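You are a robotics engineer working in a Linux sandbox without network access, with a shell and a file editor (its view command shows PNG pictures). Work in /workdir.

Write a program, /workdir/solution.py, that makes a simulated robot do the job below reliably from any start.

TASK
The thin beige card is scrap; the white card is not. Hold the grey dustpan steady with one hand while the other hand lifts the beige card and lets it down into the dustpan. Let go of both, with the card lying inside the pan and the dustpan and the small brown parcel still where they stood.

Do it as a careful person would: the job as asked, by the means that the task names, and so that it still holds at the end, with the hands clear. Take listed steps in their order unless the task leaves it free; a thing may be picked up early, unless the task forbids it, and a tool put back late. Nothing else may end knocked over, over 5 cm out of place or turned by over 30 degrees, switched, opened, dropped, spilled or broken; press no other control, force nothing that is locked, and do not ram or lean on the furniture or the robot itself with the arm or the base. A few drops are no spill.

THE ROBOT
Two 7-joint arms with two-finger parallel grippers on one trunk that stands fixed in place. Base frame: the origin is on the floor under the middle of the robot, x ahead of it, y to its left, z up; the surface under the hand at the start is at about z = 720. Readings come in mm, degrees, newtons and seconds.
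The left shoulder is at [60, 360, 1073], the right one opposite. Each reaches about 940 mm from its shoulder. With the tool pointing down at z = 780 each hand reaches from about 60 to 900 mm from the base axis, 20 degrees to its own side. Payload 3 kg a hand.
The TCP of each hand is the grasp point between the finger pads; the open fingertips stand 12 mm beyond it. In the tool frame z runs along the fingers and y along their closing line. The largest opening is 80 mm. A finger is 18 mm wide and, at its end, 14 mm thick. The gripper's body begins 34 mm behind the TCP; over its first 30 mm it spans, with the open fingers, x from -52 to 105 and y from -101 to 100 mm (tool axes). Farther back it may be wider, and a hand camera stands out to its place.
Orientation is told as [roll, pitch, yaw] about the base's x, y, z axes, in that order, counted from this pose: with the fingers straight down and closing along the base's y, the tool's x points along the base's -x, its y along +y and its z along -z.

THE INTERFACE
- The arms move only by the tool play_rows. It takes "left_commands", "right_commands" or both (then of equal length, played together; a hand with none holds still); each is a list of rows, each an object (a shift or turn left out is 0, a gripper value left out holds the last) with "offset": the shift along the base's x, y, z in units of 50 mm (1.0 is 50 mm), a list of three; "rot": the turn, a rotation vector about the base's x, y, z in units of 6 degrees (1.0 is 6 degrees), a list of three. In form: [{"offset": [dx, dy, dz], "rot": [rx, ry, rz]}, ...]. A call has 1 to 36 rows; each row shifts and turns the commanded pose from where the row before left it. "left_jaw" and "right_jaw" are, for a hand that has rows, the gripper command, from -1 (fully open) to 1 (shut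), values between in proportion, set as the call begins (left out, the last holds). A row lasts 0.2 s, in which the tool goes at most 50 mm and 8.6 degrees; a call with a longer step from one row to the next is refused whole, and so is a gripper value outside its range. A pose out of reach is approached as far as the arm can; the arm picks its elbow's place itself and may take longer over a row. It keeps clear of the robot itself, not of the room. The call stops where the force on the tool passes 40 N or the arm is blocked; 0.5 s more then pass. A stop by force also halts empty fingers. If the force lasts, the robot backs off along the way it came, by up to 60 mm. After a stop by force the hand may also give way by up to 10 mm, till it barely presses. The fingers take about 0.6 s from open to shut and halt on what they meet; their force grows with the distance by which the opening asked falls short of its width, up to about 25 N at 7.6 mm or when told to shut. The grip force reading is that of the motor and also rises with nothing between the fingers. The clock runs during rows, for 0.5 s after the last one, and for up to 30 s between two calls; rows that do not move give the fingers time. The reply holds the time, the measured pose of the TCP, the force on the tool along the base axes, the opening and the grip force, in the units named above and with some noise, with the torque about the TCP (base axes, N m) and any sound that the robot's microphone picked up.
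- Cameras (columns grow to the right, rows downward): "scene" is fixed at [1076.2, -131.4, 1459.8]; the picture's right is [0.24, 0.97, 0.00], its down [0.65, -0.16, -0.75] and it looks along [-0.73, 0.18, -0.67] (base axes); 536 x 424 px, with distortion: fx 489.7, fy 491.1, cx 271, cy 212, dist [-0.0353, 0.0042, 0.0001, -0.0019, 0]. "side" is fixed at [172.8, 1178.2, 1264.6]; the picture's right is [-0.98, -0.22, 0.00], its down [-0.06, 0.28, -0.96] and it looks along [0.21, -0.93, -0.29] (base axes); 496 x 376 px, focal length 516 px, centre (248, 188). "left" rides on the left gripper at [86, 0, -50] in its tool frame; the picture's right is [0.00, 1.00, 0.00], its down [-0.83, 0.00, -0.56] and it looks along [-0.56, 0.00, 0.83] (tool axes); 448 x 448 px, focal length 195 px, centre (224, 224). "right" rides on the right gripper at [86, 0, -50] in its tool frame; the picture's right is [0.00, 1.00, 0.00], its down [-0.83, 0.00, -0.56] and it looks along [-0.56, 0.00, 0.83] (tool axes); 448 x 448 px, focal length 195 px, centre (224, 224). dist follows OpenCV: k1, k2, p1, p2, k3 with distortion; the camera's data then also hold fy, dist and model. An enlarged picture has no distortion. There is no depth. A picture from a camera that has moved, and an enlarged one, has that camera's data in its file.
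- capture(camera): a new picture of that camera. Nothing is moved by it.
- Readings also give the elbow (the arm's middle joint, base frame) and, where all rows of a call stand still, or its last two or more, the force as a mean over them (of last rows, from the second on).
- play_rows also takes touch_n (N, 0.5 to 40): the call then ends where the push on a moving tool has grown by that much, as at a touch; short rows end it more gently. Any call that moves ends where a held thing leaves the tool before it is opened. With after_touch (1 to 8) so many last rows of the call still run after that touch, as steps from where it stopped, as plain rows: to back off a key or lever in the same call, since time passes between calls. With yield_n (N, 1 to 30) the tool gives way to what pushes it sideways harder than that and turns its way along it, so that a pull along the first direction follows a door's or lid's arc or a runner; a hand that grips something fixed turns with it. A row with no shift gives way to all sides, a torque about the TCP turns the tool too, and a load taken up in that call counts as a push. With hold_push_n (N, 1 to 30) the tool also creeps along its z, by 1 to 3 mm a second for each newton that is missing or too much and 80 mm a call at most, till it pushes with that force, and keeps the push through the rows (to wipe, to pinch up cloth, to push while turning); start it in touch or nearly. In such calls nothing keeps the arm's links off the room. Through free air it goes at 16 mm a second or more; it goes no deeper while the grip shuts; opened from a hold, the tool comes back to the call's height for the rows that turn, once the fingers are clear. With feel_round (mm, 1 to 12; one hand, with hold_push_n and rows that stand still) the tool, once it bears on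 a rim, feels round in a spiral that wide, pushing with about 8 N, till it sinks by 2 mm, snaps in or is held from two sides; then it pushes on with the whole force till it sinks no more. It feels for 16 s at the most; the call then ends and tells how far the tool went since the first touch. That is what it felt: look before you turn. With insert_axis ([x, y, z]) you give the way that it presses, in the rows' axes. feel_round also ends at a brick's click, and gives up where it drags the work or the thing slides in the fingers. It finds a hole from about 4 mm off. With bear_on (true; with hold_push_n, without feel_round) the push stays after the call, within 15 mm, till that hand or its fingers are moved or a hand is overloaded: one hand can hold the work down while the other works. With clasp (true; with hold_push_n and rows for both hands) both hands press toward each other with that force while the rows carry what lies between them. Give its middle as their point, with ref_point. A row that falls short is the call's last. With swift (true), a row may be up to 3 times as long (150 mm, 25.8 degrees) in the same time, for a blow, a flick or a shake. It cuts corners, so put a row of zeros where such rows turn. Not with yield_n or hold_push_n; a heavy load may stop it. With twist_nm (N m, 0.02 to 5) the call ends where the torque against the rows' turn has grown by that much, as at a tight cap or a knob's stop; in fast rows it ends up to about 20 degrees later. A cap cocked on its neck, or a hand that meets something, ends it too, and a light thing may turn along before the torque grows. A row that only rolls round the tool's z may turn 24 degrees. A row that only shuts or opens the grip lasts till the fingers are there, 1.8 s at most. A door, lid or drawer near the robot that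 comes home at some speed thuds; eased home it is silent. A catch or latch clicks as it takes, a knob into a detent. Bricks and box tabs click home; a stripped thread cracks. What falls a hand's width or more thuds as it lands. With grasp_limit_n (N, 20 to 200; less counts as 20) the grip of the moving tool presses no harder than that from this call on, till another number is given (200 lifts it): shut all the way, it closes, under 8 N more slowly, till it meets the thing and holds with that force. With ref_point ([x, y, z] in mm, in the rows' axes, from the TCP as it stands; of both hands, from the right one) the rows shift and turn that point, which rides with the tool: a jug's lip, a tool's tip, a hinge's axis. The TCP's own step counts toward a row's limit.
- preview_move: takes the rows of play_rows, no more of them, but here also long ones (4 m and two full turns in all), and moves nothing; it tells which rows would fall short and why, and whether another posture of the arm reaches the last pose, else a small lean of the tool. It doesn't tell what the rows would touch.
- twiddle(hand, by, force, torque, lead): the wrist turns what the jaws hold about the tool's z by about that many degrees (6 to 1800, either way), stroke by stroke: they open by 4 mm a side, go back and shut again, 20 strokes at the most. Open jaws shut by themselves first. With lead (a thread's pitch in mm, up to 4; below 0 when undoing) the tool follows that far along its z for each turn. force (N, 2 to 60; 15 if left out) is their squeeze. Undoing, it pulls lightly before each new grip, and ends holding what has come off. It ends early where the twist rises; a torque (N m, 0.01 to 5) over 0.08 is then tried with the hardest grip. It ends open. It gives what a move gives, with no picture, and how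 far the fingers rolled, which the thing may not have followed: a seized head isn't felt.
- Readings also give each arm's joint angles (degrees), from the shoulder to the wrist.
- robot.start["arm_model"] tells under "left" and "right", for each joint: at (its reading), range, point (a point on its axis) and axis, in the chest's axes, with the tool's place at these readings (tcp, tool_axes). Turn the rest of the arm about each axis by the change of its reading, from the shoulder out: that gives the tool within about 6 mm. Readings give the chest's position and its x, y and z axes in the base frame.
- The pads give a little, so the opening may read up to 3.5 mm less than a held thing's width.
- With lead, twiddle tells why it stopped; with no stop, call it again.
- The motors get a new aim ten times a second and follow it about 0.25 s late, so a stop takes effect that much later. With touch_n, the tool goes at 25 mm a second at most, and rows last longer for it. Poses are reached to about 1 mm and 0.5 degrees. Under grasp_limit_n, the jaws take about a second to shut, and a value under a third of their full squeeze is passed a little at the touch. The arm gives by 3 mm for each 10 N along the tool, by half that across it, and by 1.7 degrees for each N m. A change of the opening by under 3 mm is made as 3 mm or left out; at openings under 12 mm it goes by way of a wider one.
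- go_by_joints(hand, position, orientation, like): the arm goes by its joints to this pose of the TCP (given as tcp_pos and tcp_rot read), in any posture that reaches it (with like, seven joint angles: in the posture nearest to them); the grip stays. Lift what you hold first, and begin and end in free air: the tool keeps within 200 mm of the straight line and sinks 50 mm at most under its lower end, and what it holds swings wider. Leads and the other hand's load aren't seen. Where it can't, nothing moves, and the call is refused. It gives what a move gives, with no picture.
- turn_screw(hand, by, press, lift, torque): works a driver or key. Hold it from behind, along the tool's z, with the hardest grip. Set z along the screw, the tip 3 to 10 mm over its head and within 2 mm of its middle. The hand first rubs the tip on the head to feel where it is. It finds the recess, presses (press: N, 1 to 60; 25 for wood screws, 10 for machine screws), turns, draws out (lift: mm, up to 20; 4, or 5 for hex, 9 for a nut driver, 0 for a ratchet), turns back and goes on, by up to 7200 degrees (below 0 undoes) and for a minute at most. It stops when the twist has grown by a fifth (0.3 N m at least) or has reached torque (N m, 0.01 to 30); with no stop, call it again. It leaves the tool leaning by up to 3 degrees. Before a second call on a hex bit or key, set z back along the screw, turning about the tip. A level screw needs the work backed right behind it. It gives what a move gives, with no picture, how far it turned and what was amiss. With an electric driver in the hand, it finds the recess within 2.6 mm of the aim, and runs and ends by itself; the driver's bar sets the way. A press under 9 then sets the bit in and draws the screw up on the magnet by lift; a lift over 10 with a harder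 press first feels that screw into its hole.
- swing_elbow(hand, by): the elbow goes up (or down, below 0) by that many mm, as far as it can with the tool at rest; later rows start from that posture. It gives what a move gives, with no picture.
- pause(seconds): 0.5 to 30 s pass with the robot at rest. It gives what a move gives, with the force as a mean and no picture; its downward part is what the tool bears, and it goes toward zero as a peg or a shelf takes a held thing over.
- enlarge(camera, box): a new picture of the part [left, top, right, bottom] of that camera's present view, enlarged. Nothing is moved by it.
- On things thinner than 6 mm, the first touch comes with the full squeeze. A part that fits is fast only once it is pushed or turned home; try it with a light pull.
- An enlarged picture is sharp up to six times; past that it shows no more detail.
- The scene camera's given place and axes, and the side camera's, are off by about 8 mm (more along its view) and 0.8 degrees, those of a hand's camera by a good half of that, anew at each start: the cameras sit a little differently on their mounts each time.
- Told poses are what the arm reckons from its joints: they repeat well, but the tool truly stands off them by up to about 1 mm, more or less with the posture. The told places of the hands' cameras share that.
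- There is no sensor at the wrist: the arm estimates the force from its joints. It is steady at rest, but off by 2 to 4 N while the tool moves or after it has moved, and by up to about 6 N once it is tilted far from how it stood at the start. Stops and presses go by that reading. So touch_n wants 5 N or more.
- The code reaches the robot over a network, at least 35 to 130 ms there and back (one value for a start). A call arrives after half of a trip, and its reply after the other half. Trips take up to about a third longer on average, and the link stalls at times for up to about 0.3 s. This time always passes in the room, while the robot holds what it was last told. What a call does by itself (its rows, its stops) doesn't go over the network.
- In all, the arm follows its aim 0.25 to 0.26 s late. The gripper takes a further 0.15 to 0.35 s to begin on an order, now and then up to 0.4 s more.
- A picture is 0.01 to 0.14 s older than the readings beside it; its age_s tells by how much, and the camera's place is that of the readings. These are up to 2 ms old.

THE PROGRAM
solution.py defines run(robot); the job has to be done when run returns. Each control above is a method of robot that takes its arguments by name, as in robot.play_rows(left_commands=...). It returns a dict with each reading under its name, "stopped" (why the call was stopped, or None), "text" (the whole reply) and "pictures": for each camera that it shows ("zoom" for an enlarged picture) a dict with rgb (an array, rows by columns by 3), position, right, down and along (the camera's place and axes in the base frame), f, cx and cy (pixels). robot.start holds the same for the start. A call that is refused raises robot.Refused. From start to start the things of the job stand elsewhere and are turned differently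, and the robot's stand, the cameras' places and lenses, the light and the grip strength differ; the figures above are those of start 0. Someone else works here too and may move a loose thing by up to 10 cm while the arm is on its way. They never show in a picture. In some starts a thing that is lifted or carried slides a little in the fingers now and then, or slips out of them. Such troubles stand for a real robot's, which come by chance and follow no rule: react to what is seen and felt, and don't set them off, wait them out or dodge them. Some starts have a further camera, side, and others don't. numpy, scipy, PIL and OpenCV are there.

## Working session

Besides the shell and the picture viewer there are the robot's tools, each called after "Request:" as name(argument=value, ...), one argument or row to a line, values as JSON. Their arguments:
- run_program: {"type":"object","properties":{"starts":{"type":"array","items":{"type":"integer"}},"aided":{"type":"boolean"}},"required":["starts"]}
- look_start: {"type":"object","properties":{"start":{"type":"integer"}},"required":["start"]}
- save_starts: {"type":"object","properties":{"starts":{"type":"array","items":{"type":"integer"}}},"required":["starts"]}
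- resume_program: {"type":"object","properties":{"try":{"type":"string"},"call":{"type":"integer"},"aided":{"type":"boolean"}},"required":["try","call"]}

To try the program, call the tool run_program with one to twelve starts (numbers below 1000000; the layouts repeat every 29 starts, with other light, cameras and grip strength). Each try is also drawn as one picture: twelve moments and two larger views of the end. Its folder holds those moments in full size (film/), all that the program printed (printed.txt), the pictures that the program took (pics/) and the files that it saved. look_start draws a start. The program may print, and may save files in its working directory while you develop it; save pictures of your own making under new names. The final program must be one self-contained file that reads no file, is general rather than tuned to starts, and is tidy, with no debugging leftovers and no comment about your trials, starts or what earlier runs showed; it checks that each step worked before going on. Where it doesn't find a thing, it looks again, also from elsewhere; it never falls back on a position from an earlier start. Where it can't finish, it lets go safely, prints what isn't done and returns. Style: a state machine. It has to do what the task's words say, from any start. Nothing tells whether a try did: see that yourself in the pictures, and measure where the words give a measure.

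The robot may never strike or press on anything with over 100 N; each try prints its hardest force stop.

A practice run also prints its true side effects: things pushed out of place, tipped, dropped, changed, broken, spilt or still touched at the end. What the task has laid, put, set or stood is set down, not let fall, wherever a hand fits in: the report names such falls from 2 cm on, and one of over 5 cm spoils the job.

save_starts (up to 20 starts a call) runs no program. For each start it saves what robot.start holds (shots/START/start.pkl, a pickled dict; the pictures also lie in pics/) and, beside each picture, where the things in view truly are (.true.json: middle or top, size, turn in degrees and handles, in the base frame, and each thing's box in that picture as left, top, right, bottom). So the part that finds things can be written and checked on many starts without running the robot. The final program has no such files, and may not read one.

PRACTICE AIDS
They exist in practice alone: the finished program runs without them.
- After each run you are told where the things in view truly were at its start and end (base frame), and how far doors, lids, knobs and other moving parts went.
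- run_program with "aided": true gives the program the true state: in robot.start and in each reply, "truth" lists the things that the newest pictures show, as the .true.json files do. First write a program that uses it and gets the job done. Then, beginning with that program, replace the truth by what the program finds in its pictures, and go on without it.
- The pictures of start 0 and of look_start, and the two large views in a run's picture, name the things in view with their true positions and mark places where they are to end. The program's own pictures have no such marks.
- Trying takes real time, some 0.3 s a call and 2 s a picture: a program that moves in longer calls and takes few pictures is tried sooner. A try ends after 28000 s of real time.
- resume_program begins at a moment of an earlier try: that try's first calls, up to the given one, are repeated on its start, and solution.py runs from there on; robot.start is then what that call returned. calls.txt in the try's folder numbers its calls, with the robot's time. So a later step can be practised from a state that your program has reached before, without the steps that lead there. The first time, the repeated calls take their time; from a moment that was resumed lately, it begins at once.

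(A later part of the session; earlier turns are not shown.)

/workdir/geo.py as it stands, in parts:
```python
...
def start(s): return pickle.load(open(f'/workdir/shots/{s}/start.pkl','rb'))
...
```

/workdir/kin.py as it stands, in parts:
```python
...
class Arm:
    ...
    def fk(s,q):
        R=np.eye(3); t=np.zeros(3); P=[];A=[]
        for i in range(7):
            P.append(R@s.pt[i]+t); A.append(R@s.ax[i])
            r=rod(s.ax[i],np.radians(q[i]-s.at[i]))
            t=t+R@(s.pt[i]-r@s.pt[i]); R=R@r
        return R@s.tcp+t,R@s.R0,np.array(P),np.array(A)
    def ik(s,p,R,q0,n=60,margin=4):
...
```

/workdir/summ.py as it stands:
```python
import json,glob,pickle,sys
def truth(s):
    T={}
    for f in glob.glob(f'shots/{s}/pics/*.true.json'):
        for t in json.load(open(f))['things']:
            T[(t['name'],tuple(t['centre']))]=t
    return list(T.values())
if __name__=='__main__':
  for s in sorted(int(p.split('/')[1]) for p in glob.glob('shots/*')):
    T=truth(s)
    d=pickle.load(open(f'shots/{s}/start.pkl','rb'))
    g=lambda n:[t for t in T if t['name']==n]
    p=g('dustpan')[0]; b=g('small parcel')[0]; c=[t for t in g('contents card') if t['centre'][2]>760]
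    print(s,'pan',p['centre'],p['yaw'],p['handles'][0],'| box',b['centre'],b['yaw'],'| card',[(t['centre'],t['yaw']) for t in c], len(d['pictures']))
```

View /workdir/viz/z.png

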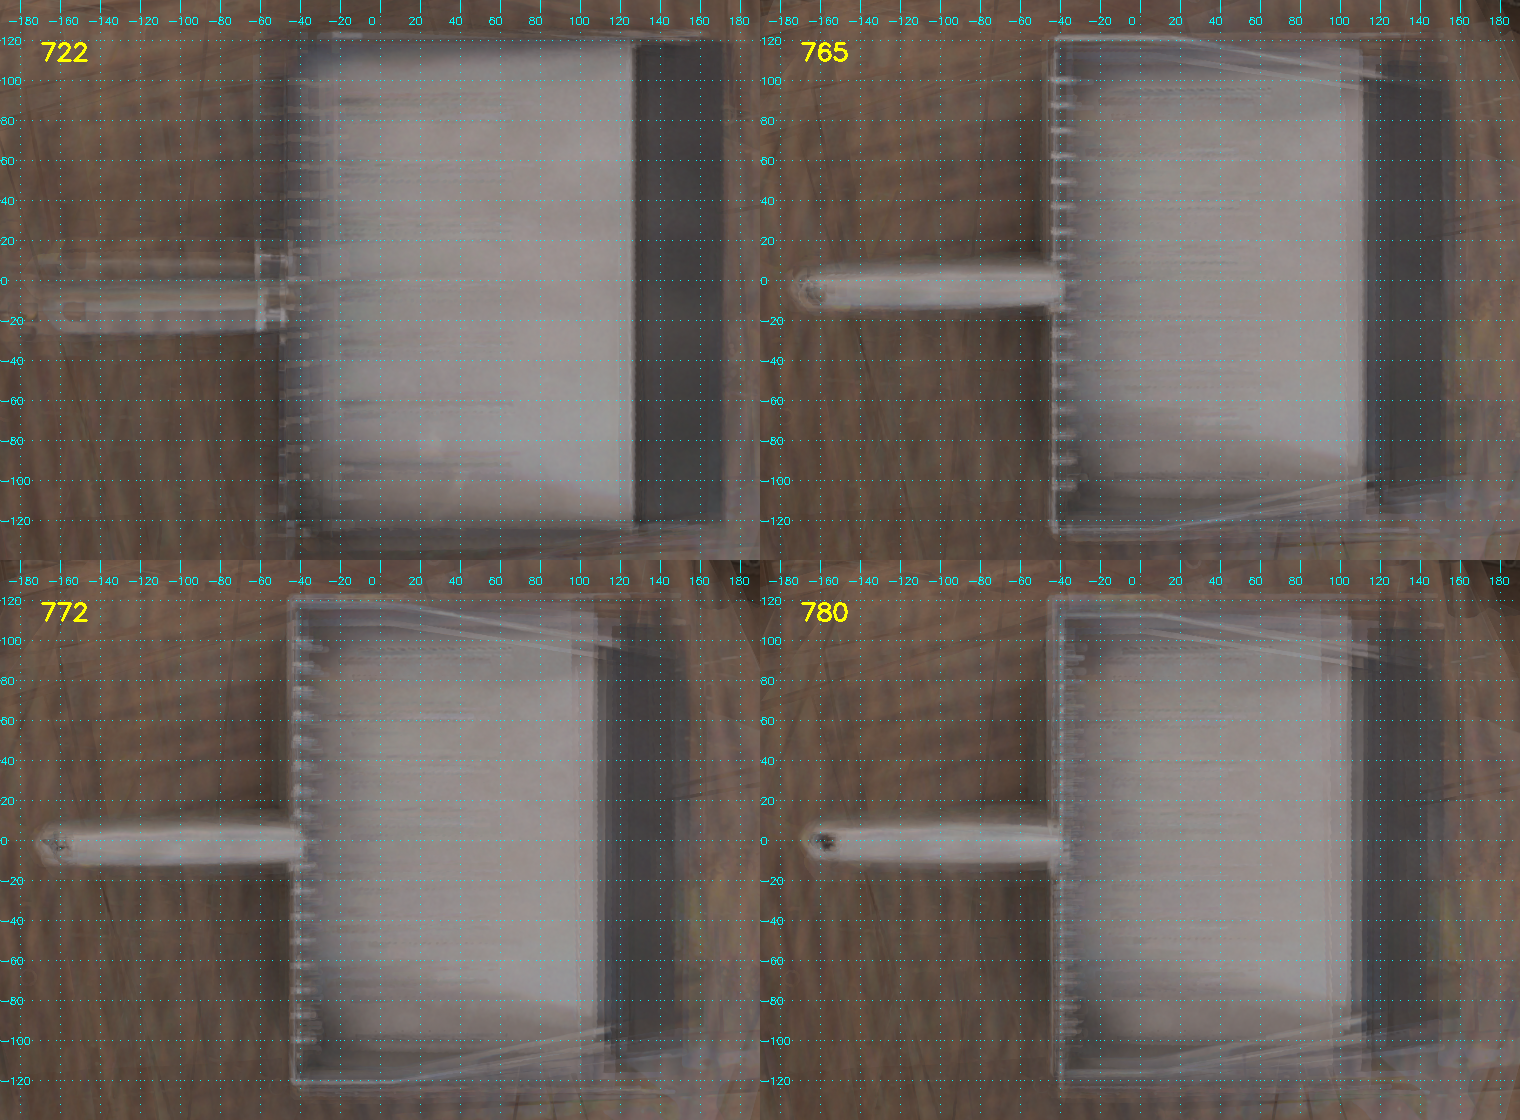

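```bash
cd /workdir; python3 - <<'E'
from kin import *
from geo import start
import re
np.set_printoptions(precision=0,suppress=True,linewidth=200)
for s in (9,21,15):
    st=start(s); arms={h:Arm(st,h) for h in('left','right')}; q={h:np.array(st[h+'_joint angles']) for h in arms}
    for l in open(f'runs/004_start{s}/log.txt'):
        m=re.match(r'(left|right) t .* q (\[.*?\])',l)
        if not m: continue
        h=m[1]; A=arms[h]; q1=np.array(eval(m[2])); p0,R0=A.fk(q[h])[:2]; p1,R1,P1,_=A.fk(q1)
        w=Rot.from_matrix(R1@R0.T).as_rotvec(); qq=q[h]
        for k in np.linspace(0,1,16)[1:]:
            if qq is not None: qq=A.ik(p0+k*(p1-p0),Rot.from_rotvec(w*k).as_matrix()@R0,qq,margin=1)
        print(s,h,p1,q1,'| minnorm',qq,'elbow diff',None if qq is None else A.fk(qq)[2][3]-P1[3])
        q[h]=q1
E
```

```text
9 left [ 379.  249. 1079.] [ 23. -29.  -5. 144.   2.  79.  18.] | minnorm [ 24. -29.  -6. 144.   2.  79.  18.] elbow diff [ 1.  2. -0.]
9 right [ 400. -300. 1081.] [  0. -28.   8. 142.   5.  80.   5.] | minnorm [ -0. -28.   8. 142.   5.  80.   5.] elbow diff [-0.  0. -0.]
9 right [ 422. -498.  848.] [   4.    2.  -25.  158.    2.   20. -133.] | minnorm [   5.    1.  -26.  159.    2.   20. -133.] elbow diff [-0.  0.  0.]
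9 right [ 422. -499.  769.] [  -6.   18.  -10.  155.   24.    7. -150.] | minnorm [  -5.   19.  -10.  155.   25.    7. -151.] elbow diff [ 0.  1. -0.]
9 left [292. 233. 966.] [ 48. -13.  25. 168. -58.  87.  56.] | minnorm [ 28. -17.  46. 168. -55.  82.  52.] elbow diff [-37. -10.  -6.]
9 left [292. 233. 845.] [ 46.  20.  22. 159. -68.  87.  79.] | minnorm [ 46.  19.  21. 159. -68.  87.  79.] elbow diff [-1. -0.  0.]
9 left [312. 254. 839.] [ 43.  20.  18. 160. -73.  86.  80.] | minnorm [ 43.  20.  18. 160. -73.  86.  80.] elbow diff [-0. -0.  0.]
9 left [312. 254. 889.] [ 43.   6.  21. 165. -70.  84.  71.] | minnorm [ 43.   6.  21. 165. -70.  84.  71.] elbow diff [ 0. -0. -0.]
9 left [480. 100. 900.] [ 41.  26.  15. 128. -79.  91.  54.] | minnorm [ 41.  26.  15. 128. -79.  91.  55.] elbow diff [-0.  0.  0.]
9 left [500.  61. 920.] [ -22.   22.   50.  124. -164.   -6.   45.] | minnorm [ -22.   23.   50.  124. -163.   -6.   44.] elbow diff [ 0.  1. -0.]
9 left [499.  58. 880.] [ -25.   30.   50.  127. -152.    2.   26.] | minnorm [ -20.   28.   47.  125. -163.    0.   40.] elbow diff [ -6. -19.   7.]
21 left [ 380.  251. 1081.] [ 18. -29.  -1. 144.   4.  79.  16.] | minnorm [ 19. -29.  -2. 144.   3.  79.  16.] elbow diff [ 1.  2. -0.]
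21 right [ 400. -299. 1081.] [  2. -27.   7. 142.   5.  80.   5.] | minnorm [  1. -27.   7. 142.   5.  80.   5.] elbow diff [-0.  0. -0.]
21 right [ 417. -134.  848.] [ 19.   6.  13. 152.  -3.  22. -52.] | minnorm [ 19.   6.  13. 152.  -3.  22. -52.] elbow diff [-0.  0.  0.]
21 right [ 419. -133.  769.] [ 24.  21.   6. 149. -13.  11. -44.] | minnorm [ 24.  21.   6. 149. -13.  11. -44.] elbow diff [ 0. -0.  0.]
21 left [342. 183. 965.] [ 21.  -3.  45. 156. -64.  88.  55.] | minnorm [ 21.  -3.  46. 156. -64.  88.  55.] elbow diff [-0. -0.  0.]
21 left [341. 183. 844.] [ 25.  28.  38. 148. -76.  98.  76.] | minnorm [ 25.  29.  38. 148. -76.  98.  76.] elbow diff [ 1.  0. -0.]
21 left [364. 203. 840.] [ 23.  28.  35. 149. -80.  96.  74.] | minnorm [ 22.  28.  35. 149. -81.  96.  75.] elbow diff [ 0.  0. -0.]
21 left [362. 204. 889.] [ 20.  16.  39. 154. -76.  92.  68.] | minnorm [ 20.  16.  39. 154. -76.  92.  68.] elbow diff [ 1.  0. -0.]
21 left [442. 134. 896.] [ 22.  25.  34. 137. -82.  97.  60.] | minnorm [ 22.  25.  35. 137. -82.  97.  60.] elbow diff [ 1.  1. -0.]
21 left [500.  61. 921.] [ -22.   22.   50.  124. -163.   -5.   44.] | minnorm [ -22.   22.   50.  124. -162.   -5.   43.] elbow diff [ 0.  1. -0.]
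21 left [501.  60. 880.] [ -26.   31.   51.  127. -150.    1.   23.] | minnorm [ -21.   29.   48.  125. -163.   -0.   40.] elbow diff [ -6. -21.   7.]
15 left [ 380.  250. 1080.] [ 17. -29.  -0. 144.   4.  79.  15.] | minnorm [ 17. -29.  -0. 144.   4.  79.  15.] elbow diff [ 0.  1. -0.]
15 right [ 400. -300. 1080.] [  4. -27.   5. 142.   4.  79.   6.] | minnorm [  4. -27.   5. 142.   4.  79.   6.] elbow diff [-0. -0. -0.]
15 right [ 314. -236.  844.] [-26. -21.  61. 173.  88.  32. -37.] | minnorm None elbow diff None
15 right [ 319. -209.  768.] [ -9.  19.  40. 155. 128.   5. -90.] | minnorm [-10.  19.  40. 155. 128.   5. -91.] elbow diff [ 0. -0. -0.]
15 left [343. 183. 965.] [ 19.  -3.  47. 156. -64.  88.  55.] | minnorm [ 18.  -3.  48. 156. -64.  88.  55.] elbow diff [-0. -0.  0.]
15 left [342. 183. 844.] [ 24.  30.  39. 148. -76.  99.  76.] | minnorm [ 23.  30.  39. 148. -77. 100.  76.] elbow diff [ 1.  1. -0.]
15 left [364. 204. 840.] [ 21.  28.  36. 150. -81.  96.  75.] | minnorm [ 21.  28.  37. 150. -81.  97.  75.] elbow diff [ 0.  0. -0.]
15 left [362. 205. 889.] [ 19.  16.  41. 154. -76.  93.  68.] | minnorm [ 18.  16.  41. 154. -77.  93.  68.] elbow diff [ 1.  0. -0.]
15 left [480.  99. 901.] [ 22.  30.  34. 128. -85.  99.  55.] | minnorm [ 22.  30.  35. 128. -85.  99.  55.] elbow diff [ 2.  1. -1.]
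15 left [500.  61. 920.] [ -24.   23.   51.  125. -160.   -4.   41.] | minnorm [ -23.   22.   51.  125. -162.   -5.   43.] elbow diff [-1. -2.  0.]
15 left [500.  60. 880.] [ -28.   32.   52.  127. -149.    2.   21.] | minnorm [ -21.   29.   48.  125. -162.    0.   39.] elbow diff [ -7. -24.   9.]
```

```bash
cd /workdir; grep -h "right jaw" runs/004_start{1,6,15}/log.txt; mkdir -p src; cat > src/a_head.py <<'E'
"""Hold the dustpan with the right hand while the left hand lays the beige card in it.

Lengths are in mm and angles in degrees, in the robot's base frame.
"""
import itertools

import cv2
import numpy as np
from scipy.spatial.transform import Rotation

UP = np.array([0.0, 0.0, 1.0])
DOWN = np.diag([-1.0, 1.0, -1.0])                       # tool axes, fingers straight down
LEVEL = np.array([[0.0, 0, 1], [1, 0, 0], [0, 1, 0]])   # fingers ahead, closing vertically
FINGERTIP = 12.0                                        # from the TCP to the fingers' ends
FINGER_HALF_WIDTH = 9.0
FULL_OPENING = 80.0

TABLE_Z = 720.0
# The things, each in its own frame, with the origin under its middle.
CARD_HALF = np.array([37.5, 60.0])
PARCEL_HALF = np.array([75.0, 100.0])
PARCEL_HEIGHT = 100.0
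PAN_BACK, PAN_LIP, PAN_FRONT = -42.0, 126.5, 171.5      # x runs from the handle to the lip
PAN_SIDE, PAN_WALL, PAN_FLOOR = 121.0, 49.0, 2.0
HANDLE_END, HANDLE_RADIUS = -171.0, 11.0


def handle_height(x):
    """Height of the handle's axis over the table."""
    return 49.0 - 0.09 * (x + 118.0)


# ---------------------------------------------------------------- geometry

def turn(axis, degrees):
    return Rotation.from_euler(axis, degrees, degrees=True).as_matrix()


def heading(degrees):
    return np.array([np.cos(np.radians(degrees)), np.sin(np.radians(degrees)), 0.0])


def wrap(degrees, period=360.0):
    return (degrees + period / 2) % period - period / 2


def aimed(direction, pitch):
    """Tool axes with the fingers pitched down along a direction, one above the other."""
    return turn("z", direction) @ turn("y", pitch) @ LEVEL


def to_world(place, points):
    """Points of a thing's frame in the base frame; place is (x, y, z, yaw)."""
    return np.asarray(points, float) @ turn("z", place[3]).T + place[:3]


def to_local(place, points):
    return (np.asarray(points, float) - place[:3]) @ turn("z", place[3])


def rectangle(half):
    return np.array([[-1, -1, 0], [1, -1, 0], [1, 1, 0], [-1, 1, 0]]) * np.append(half, 0)


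def floor_margin(pan, points, front=PAN_LIP):
    """How far the outermost of the points lies inside the pan's floor."""
    x, y, _ = to_local(pan, points).T
    return min(x.min() - PAN_BACK, front - x.max(), PAN_SIDE - np.abs(y).max())

E
cat > src/b_kin.py <<'E'

# ---------------------------------------------------------------- arms and clearance

# Balls (x, y, z, radius) that cover the gripper and its camera, in tool axes.
HAND_BALLS = np.array(
    [[0, y, -66, 32] for y in (-70, -35, 0, 35, 70)]
    + [[0, y, -48, 14] for y in (-87, 87)]
    + [[0, y, -125, 36] for y in (-50, 50)]
    + [[0, 0, z, 50] for z in (-135, -190, -240)]
    + [[-32, 0, -56, 22], [55, 0, -72, 20], [88, 0, -56, 24]], float)
FINGER_BALLS = np.array([[0, y, z, 12] for y in (-47, 47) for z in (0, -22)], float)


class Arm:
    """Kinematics of one arm, for many postures at a time."""

    def __init__(self, start, hand):
        model = start["arm_model"][hand]
        chest, axes = np.array(start["chest position"]), np.array(start["chest axes"])
        self.zero = np.array(model["at"])
        self.low, self.high = np.array(model["range"]).T
        self.points = np.array(model["point"]) @ axes + chest
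        self.axes = np.array(model["axis"]) @ axes
        self.axes /= np.linalg.norm(self.axes, axis=1, keepdims=True)
        self.cross = [np.cross(np.eye(3), axis) for axis in self.axes]
        self.tcp = np.array(model["tcp"]) @ axes + chest
        self.tool = Rotation.from_matrix((np.array(model["tool_axes"]) @ axes).T).as_matrix()

    def forward(self, joints):
        """TCP, tool axes, joint points and joint axes."""
        angles = np.radians(joints - self.zero)[:, :, None, None]
        rot, shift = np.tile(np.eye(3), (len(joints), 1, 1)), np.zeros((len(joints), 3))
        points, axes = [], []
        for i, (point, cross) in enumerate(zip(self.points, self.cross)):
            points.append(rot @ point + shift)
            axes.append(rot @ self.axes[i])
            rot = rot @ (np.eye(3) + np.sin(angles[:, i]) * cross
                         + (1 - np.cos(angles[:, i])) * (cross @ cross))
            shift = points[-1] - rot @ point
        return rot @ self.tcp + shift, rot @ self.tool, np.stack(points, 1), np.stack(axes, 1)

    def follow(self, joints, positions, rotations):
        """Joints after a short step of the tool, by the least motion, and the miss in mm."""
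        for _ in range(3):
            tcp, tool, points, axes = self.forward(joints)
            twist = Rotation.from_matrix(rotations @ tool.transpose(0, 2, 1)).as_rotvec()
            error = np.hstack([(positions - tcp) / 300, twist])
            jacobian = np.concatenate([np.cross(axes, tcp[:, None] - points) / 300, axes], 2)
            free = np.ones(joints.shape + (1,))
            for _ in range(2):
                part = jacobian * free
                square = part.transpose(0, 2, 1) @ part + 1e-3 * np.eye(6)
                step = np.degrees(part @ np.linalg.solve(square, error[..., None]))[..., 0]
                free[(joints + step < self.low + 3) | (joints + step > self.high - 3)] = 0
            joints = np.clip(joints + np.clip(step, -20, 20), self.low + 3, self.high - 3)
        return joints, 300 * np.linalg.norm(error, axis=1)

    def slack(self, joints):
        return np.minimum(joints - self.low, self.high - joints).min(axis=1)

    def balls(self, joints):
        """Balls that cover the arm: its upper part, its forearm and hand, and its fingers."""
        tcp, tool, points, axes = self.forward(joints)
        shoulder, upper, elbow, wrist = (points[:, i] for i in (0, 2, 3, 4))
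        fore = axes[:, 4] * np.sign(np.sum(axes[:, 4] * (elbow - wrist), 1, keepdims=True))

        def group(balls):
            return np.stack([np.c_[centre, np.full(len(joints), r)] for centre, r in balls], 1)

        def carried(balls):
            return group([(tcp + tool @ ball[:3], ball[3]) for ball in balls])

        trunk = group([(shoulder - UP * d, r) for d, r in ((100, 62), (190, 66), (280, 78))]
                      + [(shoulder + axes[:, 1] * d, 62) for d in (-55, 55)]
                      + [(shoulder + (upper - shoulder) * k, 62) for k in (0.35, 0.6, 0.85)])
        forearm = group([(elbow + axes[:, 3] * d, 60) for d in (-55, 55)]
                        + [(wrist + fore * d, 58) for d in (310, 250)]
                        + [(wrist + fore * d + axes[:, 5] * s, r) for d, s, r in
                           ((195, 35, 50), (135, 75, 38), (70, 80, 40), (0, 70, 48), (0, 5, 52))])
        return trunk, np.concatenate([forearm, carried(HAND_BALLS)], 1), carried(FINGER_BALLS)


def ball_gap(some, others):
    """Least distance between two sets of balls, for each posture."""
    a, b = some[..., :, None, :], others[..., None, :, :]
    gaps = np.linalg.norm(a[..., :3] - b[..., :3], axis=-1) - a[..., 3] - b[..., 3]
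    return gaps.min(axis=(-1, -2))


def block(place, low, high):
    """An obstacle: a box between two corners, in a thing's frame."""
    low, high = np.array(low, float), np.array(high, float)
    return to_world(place, (low + high) / 2), turn("z", place[3]), (high - low) / 2


def block_gap(balls, blocks):
    least = np.full(len(balls), np.inf)
    for centre, axes, half in blocks:
        over = np.abs((balls[..., :3] - centre) @ axes) - half
        distance = np.linalg.norm(np.maximum(over, 0), axis=-1) + np.minimum(over.max(-1), 0)
        least = np.minimum(least, (distance - balls[..., 3]).min(axis=1))
    return least


def pan_blocks(pan):
    blocks = [block(pan, [PAN_BACK - 2, -PAN_SIDE, 0], [PAN_BACK + 8, PAN_SIDE, PAN_WALL]),
              block(pan, [HANDLE_END, -HANDLE_RADIUS, 30], [PAN_BACK, HANDLE_RADIUS, 64])]
    for side, (end, height) in itertools.product((-PAN_SIDE, PAN_SIDE),
                                                 ((50, PAN_WALL), (110, 37), (PAN_FRONT, 20))):
        blocks.append(block(pan, [PAN_BACK, side - 2, 0], [end, side + 2, height]))
    return blocks


def parcel_block(parcel):
    return block(parcel, [*-PARCEL_HALF, 0], [*PARCEL_HALF, PARCEL_HEIGHT + 1])


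def steps_between(start, end, stride, swing):
    """How many steps lead from pose to pose, and the whole turn as a rotation vector."""
    twist = Rotation.from_matrix(end[1] @ start[1].T).as_rotvec(degrees=True)
    count = max(np.linalg.norm(end[0] - start[0]) / stride, np.linalg.norm(twist) / swing, 1)
    return int(np.ceil(count)), twist


def rehearse(arm, joints, routes):
    """Yield the joints and misses, step by step, along routes of equally many poses."""
    joints = np.broadcast_to(joints, (len(routes), 7))
    poses = list(zip(*arm.forward(joints)[:2]))
    for goals in zip(*routes):
        counts, twists = zip(*(steps_between(a, b, 35, 10) for a, b in zip(poses, goals)))
        p0, r0 = (np.array(part) for part in zip(*poses))
        p1 = np.array([goal[0] for goal in goals])
        for share in np.linspace(0, 1, max(counts) + 1)[1:]:
            turned = Rotation.from_rotvec(np.array(twists) * share, degrees=True).as_matrix()
            joints, miss = arm.follow(joints, p0 + (p1 - p0) * share, turned @ r0)
            yield joints, miss
        poses = goals

E
cat > plan_test.py <<'E'
exec(open('src/a_head.py').read()+open('src/b_kin.py').read())
from geo import start
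from summ import truth
import time,sys
np.set_printoptions(precision=0,suppress=True,linewidth=200)
O=np.zeros(4)
def lay_spots(pan,psi):
    h=heading(psi); s=heading(psi+90); out=[]
    for x in range(-20,126,10):
        for y in range(-100,101,10):
            E=to_world(pan,[x,y,PAN_FLOOR])
            m=min(floor_margin(pan,[E+60*s,E-60*s,E-75*h+60*s,E-75*h-60*s]),floor_margin(pan,[E-160*h+30*s,E-160*h-30*s],front=250))
            if m>=15: out.append((m,x,y,E))
    return out
def run(s):
    st=start(s); T=truth(s); t=[t for t in T if t['name']=='dustpan'][0]; pan=np.array([*t['centre'][:2],720,t['yaw']])
    c=[t for t in T if t['name']=='contents card' and t['centre'][2]>760][0]['centre']; parcel=np.array([c[0]+50,c[1]+6,720,0])
    L,R=Arm(st,'left'),Arm(st,'right')
    def end(arm,q,routes):
        worst=0;sl=99
        for q,m in rehearse(arm,q,routes): worst=np.maximum(worst,m); sl=np.minimum(sl,arm.slack(q))
        return q,worst,sl
    ql=end(L,L.zero,[[(np.array([380,250,1080.]),turn('y',15)@DOWN)]])[0][0]
    qr=end(R,R.zero,[[(np.array([400,-300,1080.]),turn('y',15)@DOWN)]])[0][0]
    pp=(np.array([parcel[0]-75-22,parcel[1]-50,838]),aimed(35,15))
    qp,w,sl=end(L,ql,[[(pp[0]+[-20,-30,100],aimed(35,45)),pp]])
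    H=[];routes=[]
    for x,al,be,side in itertools.product([-118,-138],[-20,0,15,30],[-30,-15,0,15,30],[0,180]):
        if al>15 and x>-130: continue
        yaw=wrap(pan[3]+side-30)+30
        Rr=turn('z',pan[3])@turn('x',be)@turn('y',-al)@turn('z',side)@DOWN; p=to_world(pan,[x,0,handle_height(x)])
        H.append((x,al,be,side)); routes.append([(p*[1,1,0]+[30,0,980],turn('z',yaw/2)@DOWN),(p-Rr[:,2]*90,Rr),(p,Rr)])
    qh,wh,sh=end(R,qr,routes)
    bh=np.concatenate(R.balls(qh),1); tr,fo,fi=R.balls(qh)
    envh=block_gap(fo,pan_blocks(pan)+[block(O,[230,-2000,0],[2000,2000,720])]); selfh=ball_gap(tr,fo[:,7:])
    gp=ball_gap(bh,np.concatenate(L.balls(qp),1))
    Ls=[];routes=[]
    for psi in range(-90,271,15):
        sp=lay_spots(pan,psi)
        if not sp: continue
        pick={max(sp,key=lambda a:a[0])[1:3]:0}
        for d in range(0,360,90): pick[max(sp,key=lambda a:min(a[0],22)*3+a[3]@heading(d))[1:3]]=0
        for x,y in pick:
            E=to_world(pan,[x,y,PAN_FLOOR]); h=heading(psi); Rr=aimed(psi,70)
            Ls.append((psi,x,y)); routes.append([(pp[0]+[0,-40,70],pp[1]),(np.array([500,50,920.]),aimed((35+psi)/2,70)),(E-23*h+UP*150,Rr),(E-45*h+UP*31,Rr)])
    qL,wL,sL=end(L,qp[0],routes); bL=np.concatenate(L.balls(qL),1)
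    G=np.array([ball_gap(b[None],bL) for b in bh])
    okh=(wh<8)&(sh>3.5)&(envh>3)&(selfh>10); okl=(wL<8)&(sL>3.5)
    S=np.minimum(G,gp[:,None]); S[~okh]=-999; S[:,~okl]=-999
    i,j=np.unravel_index(S.argmax(),S.shape)
    v=[k for k,h in enumerate(H) if h[1]==0 and h[2]==0]; v=v[S[v].max(1).argmax()]; jv=S[v].argmax()
    print(s,pan,'pinch slack %.0f'%sl[0],'ok',okh.sum(),okl.sum(),'best',H[i],Ls[j],'gap %.0f'%S[i,j],'slack %.0f %.0f'%(sh[i],sL[j]),'| upright',H[v],Ls[jv],'%.0f'%S[v,jv])
for s in range(29): run(s)
E
time python3 plan_test.py
```

```text
right jaw 1 w 21.9 grip 31.0 F [-0.4, 1.0, 1.3] M [0.16, 0.13, -0.06] [ 407.3 -400.5  768.9]
right jaw 1 w 27.7 grip 21.8 F [-0.2, -0.8, 1.8] M [-0.22, -0.11, 0.05] [ 384.  -202.4  768.8]
right jaw 1 w 27.2 grip 41.5 F [-0.4, -1.5, 1.9] M [-0.53, -0.33, 0.06] [ 318.9 -209.7  768.9]
0 [ 449. -194.  720.    2.] pinch slack 3 ok 20 11 best (-138, 15, -30, 0) (180, 20, 40) gap 62 slack 5 5 | upright (-118, 0, 0, 0) (-90, 40, -70) -999
1 [ 431. -284.  720.   79.] pinch slack 6 ok 42 15 best (-138, 30, 15, 0) (-30, 30, -60) gap 120 slack 17 17 | upright (-138, 0, 0, 0) (-90, 20, -40) 79
2 [ 458. -358.  720.  100.] pinch slack 19 ok 52 22 best (-138, 30, -30, 0) (-75, 20, -30) gap 116 slack 4 26 | upright (-138, 0, 0, 0) (-75, 20, -30) 58
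3 [ 468. -354.  720.  106.] pinch slack 19 ok 52 24 best (-138, 30, -30, 0) (-75, 30, -40) gap 125 slack 5 26 | upright (-138, 0, 0, 0) (-75, 30, -40) 66
4 [ 409. -331.  720.   82.] pinch slack 4 ok 41 0 best (-118, -20, -30, 0) (-90, 10, 0) gap -999 slack 3 3 | upright (-118, 0, 0, 0) (-90, 10, 0) -999
5 [ 384. -327.  720.   73.] pinch slack 10 ok 27 14 best (-138, 30, 30, 0) (-15, 50, -60) gap 115 slack 10 22 | upright (-118, 0, 0, 0) (-90, 10, -30) -999
6 [ 501. -227.  720.  -12.] pinch slack 12 ok 36 5 best (-138, 15, -15, 0) (-90, 50, -60) gap 83 slack 7 19 | upright (-138, 0, 0, 0) (-90, 50, -60) 61
7 [ 441. -291.  720.   -4.] pinch slack 10 ok 8 1 best (-118, 0, -30, 0) (75, 50, 90) gap -4 slack 4 17 | upright (-118, 0, 0, 0) (-90, 40, -80) -999
8 [ 458. -187.  720.    7.] pinch slack 3 ok 23 10 best (-118, 15, -30, 0) (180, 20, 40) gap 65 slack 7 6 | upright (-118, 0, 0, 0) (180, 20, 40) 60
9 [ 380. -388.  720.  111.] pinch slack 3 ok 51 0 best (-118, -20, -30, 0) (-90, 10, -10) gap -999 slack 4 3 | upright (-118, 0, 0, 0) (-90, 10, -10) -999
10 [ 467. -266.  720.  -85.] pinch slack 3 ok 39 0 best (-118, -20, -30, 0) (0, 50, 70) gap -999 slack 28 3 | upright (-118, 0, 0, 0) (0, 50, 70) -999
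11 [ 460. -252.  720.    5.] pinch slack 13 ok 14 9 best (-118, 0, -15, 0) (-90, 40, -90) gap 64 slack 5 16 | upright (-118, 0, 0, 0) (-90, 40, -70) -999
12 [ 496. -272.  720.   86.] pinch slack 12 ok 50 21 best (-138, 30, -30, 0) (0, 50, -100) gap 118 slack 5 21 | upright (-138, 0, 0, 0) (-90, 20, -40) 78
13 [ 449. -281.  720.  102.] pinch slack 5 ok 51 22 best (-138, 30, -15, 0) (-75, 30, -40) gap 123 slack 23 16 | upright (-138, 0, 0, 0) (-75, 30, -40) 79
14 [ 498. -228.  720.  -10.] pinch slack 12 ok 33 7 best (-138, 15, -15, 0) (-90, 50, -60) gap 89 slack 7 20 | upright (-138, 0, 0, 0) (-90, 50, -60) 67
15 [ 436. -229.  720.  -10.] pinch slack 6 ok 19 11 best (-138, 0, -15, 0) (135, 10, 50) gap 69 slack 6 5 | upright (-118, 0, 0, 0) (-90, 50, -90) -999
16 [ 485. -246.  720.   -2.] pinch slack 18 ok 24 9 best (-138, 0, -15, 0) (-90, 50, -60) gap 80 slack 8 21 | upright (-118, 0, 0, 0) (-90, 50, -60) 60
17 [ 519. -254.  720.    1.] pinch slack 12 ok 34 7 best (-138, 15, -30, 0) (-90, 40, -70) gap 93 slack 9 16 | upright (-138, 0, 0, 0) (-90, 40, -80) 74
18 [ 453. -165.  720.   83.] pinch slack 18 ok 44 18 best (-138, 30, 30, 0) (-15, 40, -60) gap 118 slack 23 28 | upright (-138, 0, 0, 0) (-90, 20, -40) 78
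19 [ 459. -363.  720.   88.] pinch slack 7 ok 51 18 best (-138, 30, 30, 0) (-90, 30, 30) gap 124 slack 28 16 | upright (-138, 0, 0, 0) (-90, 20, -40) 66
20 [ 435. -314.  720.   98.] pinch slack 3 ok 49 0 best (-118, -20, -30, 0) (-90, 10, 0) gap -999 slack 8 3 | upright (-118, 0, 0, 0) (-90, 10, 0) -999
21 [ 410. -252.  720.  -94.] pinch slack 6 ok 38 15 best (-138, 15, 30, 180) (15, 30, 80) gap 8 slack 24 17 | upright (-138, 0, 0, 180) (75, 10, -20) -34
22 [ 394. -401.  720.   76.] pinch slack 3 ok 43 0 best (-118, -20, -30, 0) (-90, 10, -10) gap -999 slack 3 3 | upright (-118, 0, 0, 0) (-90, 10, -10) -999
23 [ 488. -191.  720.   -3.] pinch slack 5 ok 33 14 best (-138, 30, -30, 0) (-90, 40, -60) gap 92 slack 7 14 | upright (-138, 0, 0, 0) (165, 20, 40) 79
24 [ 385. -291.  720.   71.] pinch slack 3 ok 25 18 best (-138, 30, 30, 0) (-15, 50, -60) gap 113 slack 8 14 | upright (-118, 0, 0, 0) (-90, 10, -30) -999
25 [ 473. -267.  720.   85.] pinch slack 12 ok 48 17 best (-138, 30, -30, 0) (-90, 20, -40) gap 116 slack 8 20 | upright (-138, 0, 0, 0) (-90, 20, -40) 78
26 [ 430. -335.  720.   80.] pinch slack 14 ok 46 14 best (-138, 30, -30, 0) (-15, 40, -90) gap 119 slack 4 24 | upright (-138, 0, 0, 0) (-90, 20, -40) 71
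27 [ 374. -364.  720.   68.] pinch slack 4 ok 23 11 best (-138, 30, 30, 0) (-30, 40, -60) gap 118 slack 9 14 | upright (-118, 0, 0, 0) (-90, 10, -10) -999
28 [ 451. -257.  720.   -2.] pinch slack 6 ok 15 12 best (-138, 0, -30, 0) (-90, 50, -60) gap 71 slack 5 16 | upright (-118, 0, 0, 0) (-90, 40, -80) -999
real	0m16.036s
user	0m15.953s
sys	0m0.164s
```

```bash
cd /workdir; python3 - <<'E'
s=open('plan_test.py').read()
a=s.index('    H=[];routes=[]'); b=s.index('    qh,wh,sh=')
s=s[:a]+'''    H=[];routes=[]
    cand=[(('H',x,al,be,side),[x,0,handle_height(x)],turn('x',be)@turn('y',-al)@turn('z',side)) for x,al,be,side in itertools.product([-95,-118,-138],[-15,0,15,30],[-12,0,12],[0,180]) if not(al>15 and x>-130) and not(al>0 and x>-100)]
    cand+=[(('W',x,y,al,side),[x,y,min(49,49-(x-10)*.29)-8],turn('y',-al)@turn('z',side)) for x,y,al,side in itertools.product([-15,20,55],[-121,121],[-35,-20,0,20],[0,180])]
    for tag,pl,Rl in cand:
        yaw=wrap(pan[3]+tag[-1]-30)+30
        Rr=turn('z',pan[3])@Rl@DOWN; p=to_world(pan,pl)
        H.append(tag); routes.append([(p*[1,1,0]+[80,0,950],turn('z',yaw/2)@DOWN),(p+UP*55,Rr),(p,Rr)])
'''+s[b:]
s=s.replace("[(pp[0]+[-20,-30,100],aimed(35,45)),pp]","[(pp[0]+[0,-130,100],aimed(45,45)),(pp[0]+[-10,-60,20],pp[1]),pp]")
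s=s.replace("(pp[0]+[0,-40,70],pp[1])","(pp[0]+[0,-130,60],pp[1])")
s=s.replace("(sh>3.5)&","").replace("&(sL>3.5)","")
s=s.replace("return q,worst,sl","return q,worst,arm.slack(q)")
a=s.index('    i,j=np'); b=s.index('for s in range(29)')
s=s[:a]+'''    out=''
    for name,f in(('flat',lambda h:h[0]=='H' and h[3]==0),('roll',lambda h:h[0]=='H'),('wall',lambda h:h[0]=='W')):
        v=[k for k,h in enumerate(H) if f(h)]; v=v[S[v].max(1).argmax()]; j=S[v].argmax()
        out+=f' | {H[v][1:]} {Ls[j]} gap {S[v,j]:.0f} sl {sh[v]:.0f},{sL[j]:.0f}'.replace(', ',',')
    print(s,int(pan[3]),'ps %.0f'%sl[0],okl.sum(),out)
'''+s[b:]
s=s.replace("for s in range(29)","for s in [0,1,5,6,7,8,9,10,11,15,21,22,24,27,28]")
open('plan_test.py','w').write(s)
E
python3 plan_test.py
```

```text
0 2 ps 10 23  | (-138,15,0,0) (-90,40,-70) gap 83 sl 14,27 | (-138,30,12,0) (-90,40,-100) gap 109 sl 5,25 | (-15,-121,20,180) (180,20,40) gap 39 sl 14,6
1 79 ps 17 19  | (-138,30,0,0) (-30,30,-60) gap 118 sl 22,41 | (-138,30,12,0) (-30,30,-60) gap 119 sl 26,41 | (-15,121,0,180) (-90,20,-40) gap 35 sl 8,34
5 73 ps 22 19  | (-138,15,0,0) (-75,10,-50) gap 88 sl 13,36 | (-138,30,12,0) (-15,50,-60) gap 113 sl 19,40 | (-15,-121,20,180) (-90,10,20) gap 24 sl 31,40
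6 -12 ps 21 6  | (-138,30,0,0) (-90,50,-60) gap 99 sl 5,25 | (-138,30,0,0) (-90,50,-60) gap 99 sl 5,25 | (-15,-121,0,180) (165,-10,40) gap 11 sl 21,3
7 -4 ps 17 6  | (-118,0,0,180) (-90,50,-100) gap 9 sl 10,3 | (-138,0,-12,180) (-90,50,-60) gap 17 sl 8,3 | (-15,-121,0,180) (-90,50,-60) gap 2 sl 7,3
8 7 ps 11 20  | (-138,30,0,180) (-90,40,-60) gap 71 sl 12,33 | (-138,0,-12,0) (-90,40,-90) gap 84 sl 13,30 | (-15,-121,20,0) (180,20,40) gap 46 sl 5,6
9 111 ps 7 22  | (-138,30,0,0) (15,40,-90) gap 114 sl 38,28 | (-138,30,-12,0) (15,40,-90) gap 116 sl 23,28 | (-15,-121,20,0) (-75,20,40) gap 46 sl 35,35
10 -85 ps 11 4  | (-138,30,0,180) (0,40,100) gap -19 sl 44,25 | (-138,30,12,180) (0,40,100) gap -8 sl 40,25 | (-15,-121,20,180) (0,40,100) gap -0 sl 14,25
11 5 ps 24 12  | (-138,0,0,0) (-90,40,-70) gap 68 sl 10,25 | (-138,0,-12,0) (-90,40,-90) gap 82 sl 3,23 | (-15,-121,20,0) (180,20,40) gap 47 sl 4,3
15 -10 ps 17 17  | (-138,30,0,180) (165,20,30) gap 62 sl 12,6 | (-138,15,12,0) (-90,50,-90) gap 77 sl 9,29 | (-15,-121,20,180) (180,20,20) gap 30 sl 12,3
21 -94 ps 17 15  | (-138,30,0,180) (-15,50,90) gap -8 sl 43,35 | (-138,30,12,180) (-15,50,70) gap 2 sl 40,36 | (-15,-121,20,180) (0,40,90) gap 2 sl 10,33
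22 76 ps 7 14  | (-138,30,0,0) (-15,40,-90) gap 108 sl 24,16 | (-138,30,0,0) (-15,40,-90) gap 108 sl 24,16 | (-15,-121,20,180) (-90,20,20) gap 30 sl 34,28
24 71 ps 14 18  | (-138,30,0,0) (-15,50,-60) gap 111 sl 12,40 | (-138,30,12,0) (-15,50,-100) gap 112 sl 16,36 | (-15,-121,20,0) (-15,50,-60) gap 21 sl 31,40
27 68 ps 14 15  | (-138,30,0,0) (-30,40,-60) gap 115 sl 9,34 | (-138,30,12,0) (-30,40,-60) gap 116 sl 19,34 | (-15,-121,20,0) (-15,50,-60) gap 18 sl 30,33
28 -2 ps 17 16  | (-138,0,0,0) (-90,50,-60) gap 80 sl 9,27 | (-138,0,12,0) (-90,50,-60) gap 80 sl 8,27 | (-15,-121,0,0) (165,20,40) gap 21 sl 16,3
```

```bash
cd /workdir; python3 - <<'E'
s=open('plan_test.py').read()
s=s.replace("[x,y,min(49,49-(x-10)*.29)-8]","[x,y,22]").replace("[-15,20,55],[-121,121],[-35,-20,0,20]","[85,105],[-121,121],[-45,-30]")
s=s.replace("[-12,0,12]","[-20,-10,0,10,20]").replace("(p+UP*55,Rr)","(p+UP*40,Rr)").replace("[80,0,950]","[100,0,900]")
s=s.replace("    out=''\n","    out=''\n    if s==7: print([(H[k][1:],int(wh[k]),int(envh[k]),int(selfh[k])) for k in range(len(H)) if H[k][0]=='H' and H[k][3]==0 and H[k][4]==0])\n")
s=s.replace("[0,1,5,6,7,8,9,10,11,15,21,22,24,27,28]","[0,7,10,11,15,21,28]")
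open('plan_test.py','w').write(s)
E
python3 plan_test.py
```

```text
0 2 ps 10 23  | (-138,30,0,180) (180,20,40) gap 65 sl 11,6 | (-138,15,-20,0) (-90,40,-100) gap 101 sl 8,25 | (85,-121,-30,0) (-75,50,-60) gap 7 sl 59,31
[((-95, -15, 0, 0), 0, 6, 134), ((-95, 0, 0, 0), 12, 16, 73), ((-118, -15, 0, 0), 0, 8, 114), ((-118, 0, 0, 0), 22, 18, 95), ((-118, 15, 0, 0), 11, 16, 65), ((-138, -15, 0, 0), 4, 10, 97), ((-138, 0, 0, 0), 6, 20, 78), ((-138, 15, 0, 0), 10, 18, 48), ((-138, 30, 0, 0), 37, 11, 22)]
7 -4 ps 17 6  | (-118,15,0,180) (-90,50,-60) gap 24 sl 4,3 | (-118,15,20,0) (-90,50,-60) gap 42 sl 12,3 | (105,121,-30,0) (-90,40,-100) gap 24 sl 55,3
10 -85 ps 11 4  | (-138,30,0,180) (0,40,100) gap -19 sl 44,25 | (-138,0,20,0) (0,50,100) gap 0 sl 5,22 | (85,121,-30,0) (0,50,60) gap 6 sl 54,27
11 5 ps 24 12  | (-138,30,0,180) (-90,40,-60) gap 68 sl 3,27 | (-138,30,20,0) (180,20,40) gap 116 sl 3,3 | (85,-121,-30,0) (-75,50,-60) gap 7 sl 59,29
15 -10 ps 17 17  | (-138,30,0,180) (165,20,30) gap 62 sl 9,6 | (-138,15,20,0) (150,10,40) gap 87 sl 4,5 | (105,-121,-30,0) (180,-10,30) gap 14 sl 54,5
21 -94 ps 17 15  | (-138,30,0,180) (-15,50,90) gap -7 sl 43,35 | (-138,30,20,180) (-15,50,60) gap 8 sl 38,37 | (105,121,-30,0) (60,10,0) gap 22 sl 39,25
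28 -2 ps 17 16  | (-138,0,0,0) (-90,50,-60) gap 80 sl 9,27 | (-138,15,20,0) (165,20,40) gap 100 sl 10,3 | (85,-121,-30,0) (-90,50,-60) gap 5 sl 57,27
```

```bash
cd /workdir; python3 - <<'E'
s=open('plan_test.py').read()
a=s.index("    if s==7:"); b=s.index("\n",a)
s=s[:a]+'''    print([(Ls[j],int(wL[j])) for j in range(len(Ls)) if wL[j]<60])
    for k in range(len(H)):
        if H[k][0]=='W' and H[k][4]==0:
            g=np.where(okl,G[k],-999); j=g.argmax(); a,b=bh[k][:,None],bL[j][None]; D=np.linalg.norm(a[...,:3]-b[...,:3],axis=-1)-a[...,3]-b[...,3]
            print(H[k],int(wh[k]),int(envh[k]),int(selfh[k]),Ls[j],int(g[j]),np.array(np.unravel_index(D.argmin(),D.shape))-17)'''+s[b:]
s=s.replace("[0,7,10,11,15,21,28]","[10,21]")
open('plan_test2.py','w').write(s)
E
python3 plan_test2.py
```

```text
[((0, 50, 70), 0), ((0, 50, 100), 0), ((0, 40, 100), 0), ((0, 50, 60), 0), ((75, 10, -10), 38), ((75, 0, 40), 53), ((90, -10, -30), 49)]
('W', 85, -121, -45, 0) 0 -3 123 (0, 40, 100) 33 [14  7]
('W', 85, -121, -30, 0) 0 10 120 (0, 40, 100) -13 [-2 11]
('W', 85, 121, -45, 0) 0 -3 354 (0, 50, 60) 7 [14  6]
('W', 85, 121, -30, 0) 0 10 343 (0, 50, 60) 5 [14  6]
('W', 105, -121, -45, 0) 0 -3 129 (0, 40, 100) 42 [14  7]
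('W', 105, -121, -30, 0) 0 12 125 (0, 40, 100) 5 [-2 11]
('W', 105, 121, -45, 0) 0 -3 355 (0, 50, 60) 14 [14  4]
('W', 105, 121, -30, 0) 0 12 345 (0, 50, 60) 3 [14  6]
10 -85 ps 11 4  | (-138,30,0,180) (0,40,100) gap -19 sl 44,25 | (-138,0,20,0) (0,50,100) gap 0 sl 5,22 | (85,121,-30,0) (0,50,60) gap 6 sl 54,27
[((-15, 50, 70), 0), ((-15, 50, 90), 0), ((-15, 50, 60), 0), ((0, 40, 70), 0), ((0, 40, 90), 0), ((0, 40, 60), 0), ((15, 30, 60), 0), ((15, 30, 80), 0), ((60, 10, 20), 0), ((60, 10, 40), 0), ((60, 10, 0), 0), ((75, 10, 20), 13), ((75, 0, 40), 31), ((75, -10, -20), 0), ((75, 10, -20), 0), ((90, 0, -10), 8), ((90, -10, -30), 0), ((90, 20, -40), 19), ((105, 0, -40), 1), ((105, 10, -40), 19), ((120, 10, -30), 17), ((120, 10, -50), 9), ((120, 10, -20), 26)]
('W', 85, -121, -45, 0) 1 -3 40 (-15, 50, 90) 27 [14  7]
('W', 85, -121, -30, 0) 22 10 41 (-15, 50, 60) -9 [-2 11]
('W', 85, 121, -45, 0) 0 -3 282 (75, -10, -20) 33 [0 0]
('W', 85, 121, -30, 0) 0 10 282 (75, -10, -20) 15 [-1 11]
('W', 105, -121, -45, 0) 1 -3 41 (-15, 50, 90) 38 [14  7]
('W', 105, -121, -30, 0) 10 12 40 (-15, 50, 70) 2 [-3 11]
('W', 105, 121, -45, 0) 0 -3 282 (75, -10, -20) 36 [5 0]
('W', 105, 121, -30, 0) 0 12 282 (60, 10, 0) 21 [ 0 12]
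21 -94 ps 17 15  | (-138,30,0,180) (-15,50,90) gap -7 sl 43,35 | (-138,30,20,180) (-15,50,60) gap 8 sl 38,37 | (105,121,-30,0) (60,10,0) gap 22 sl 39,25
```

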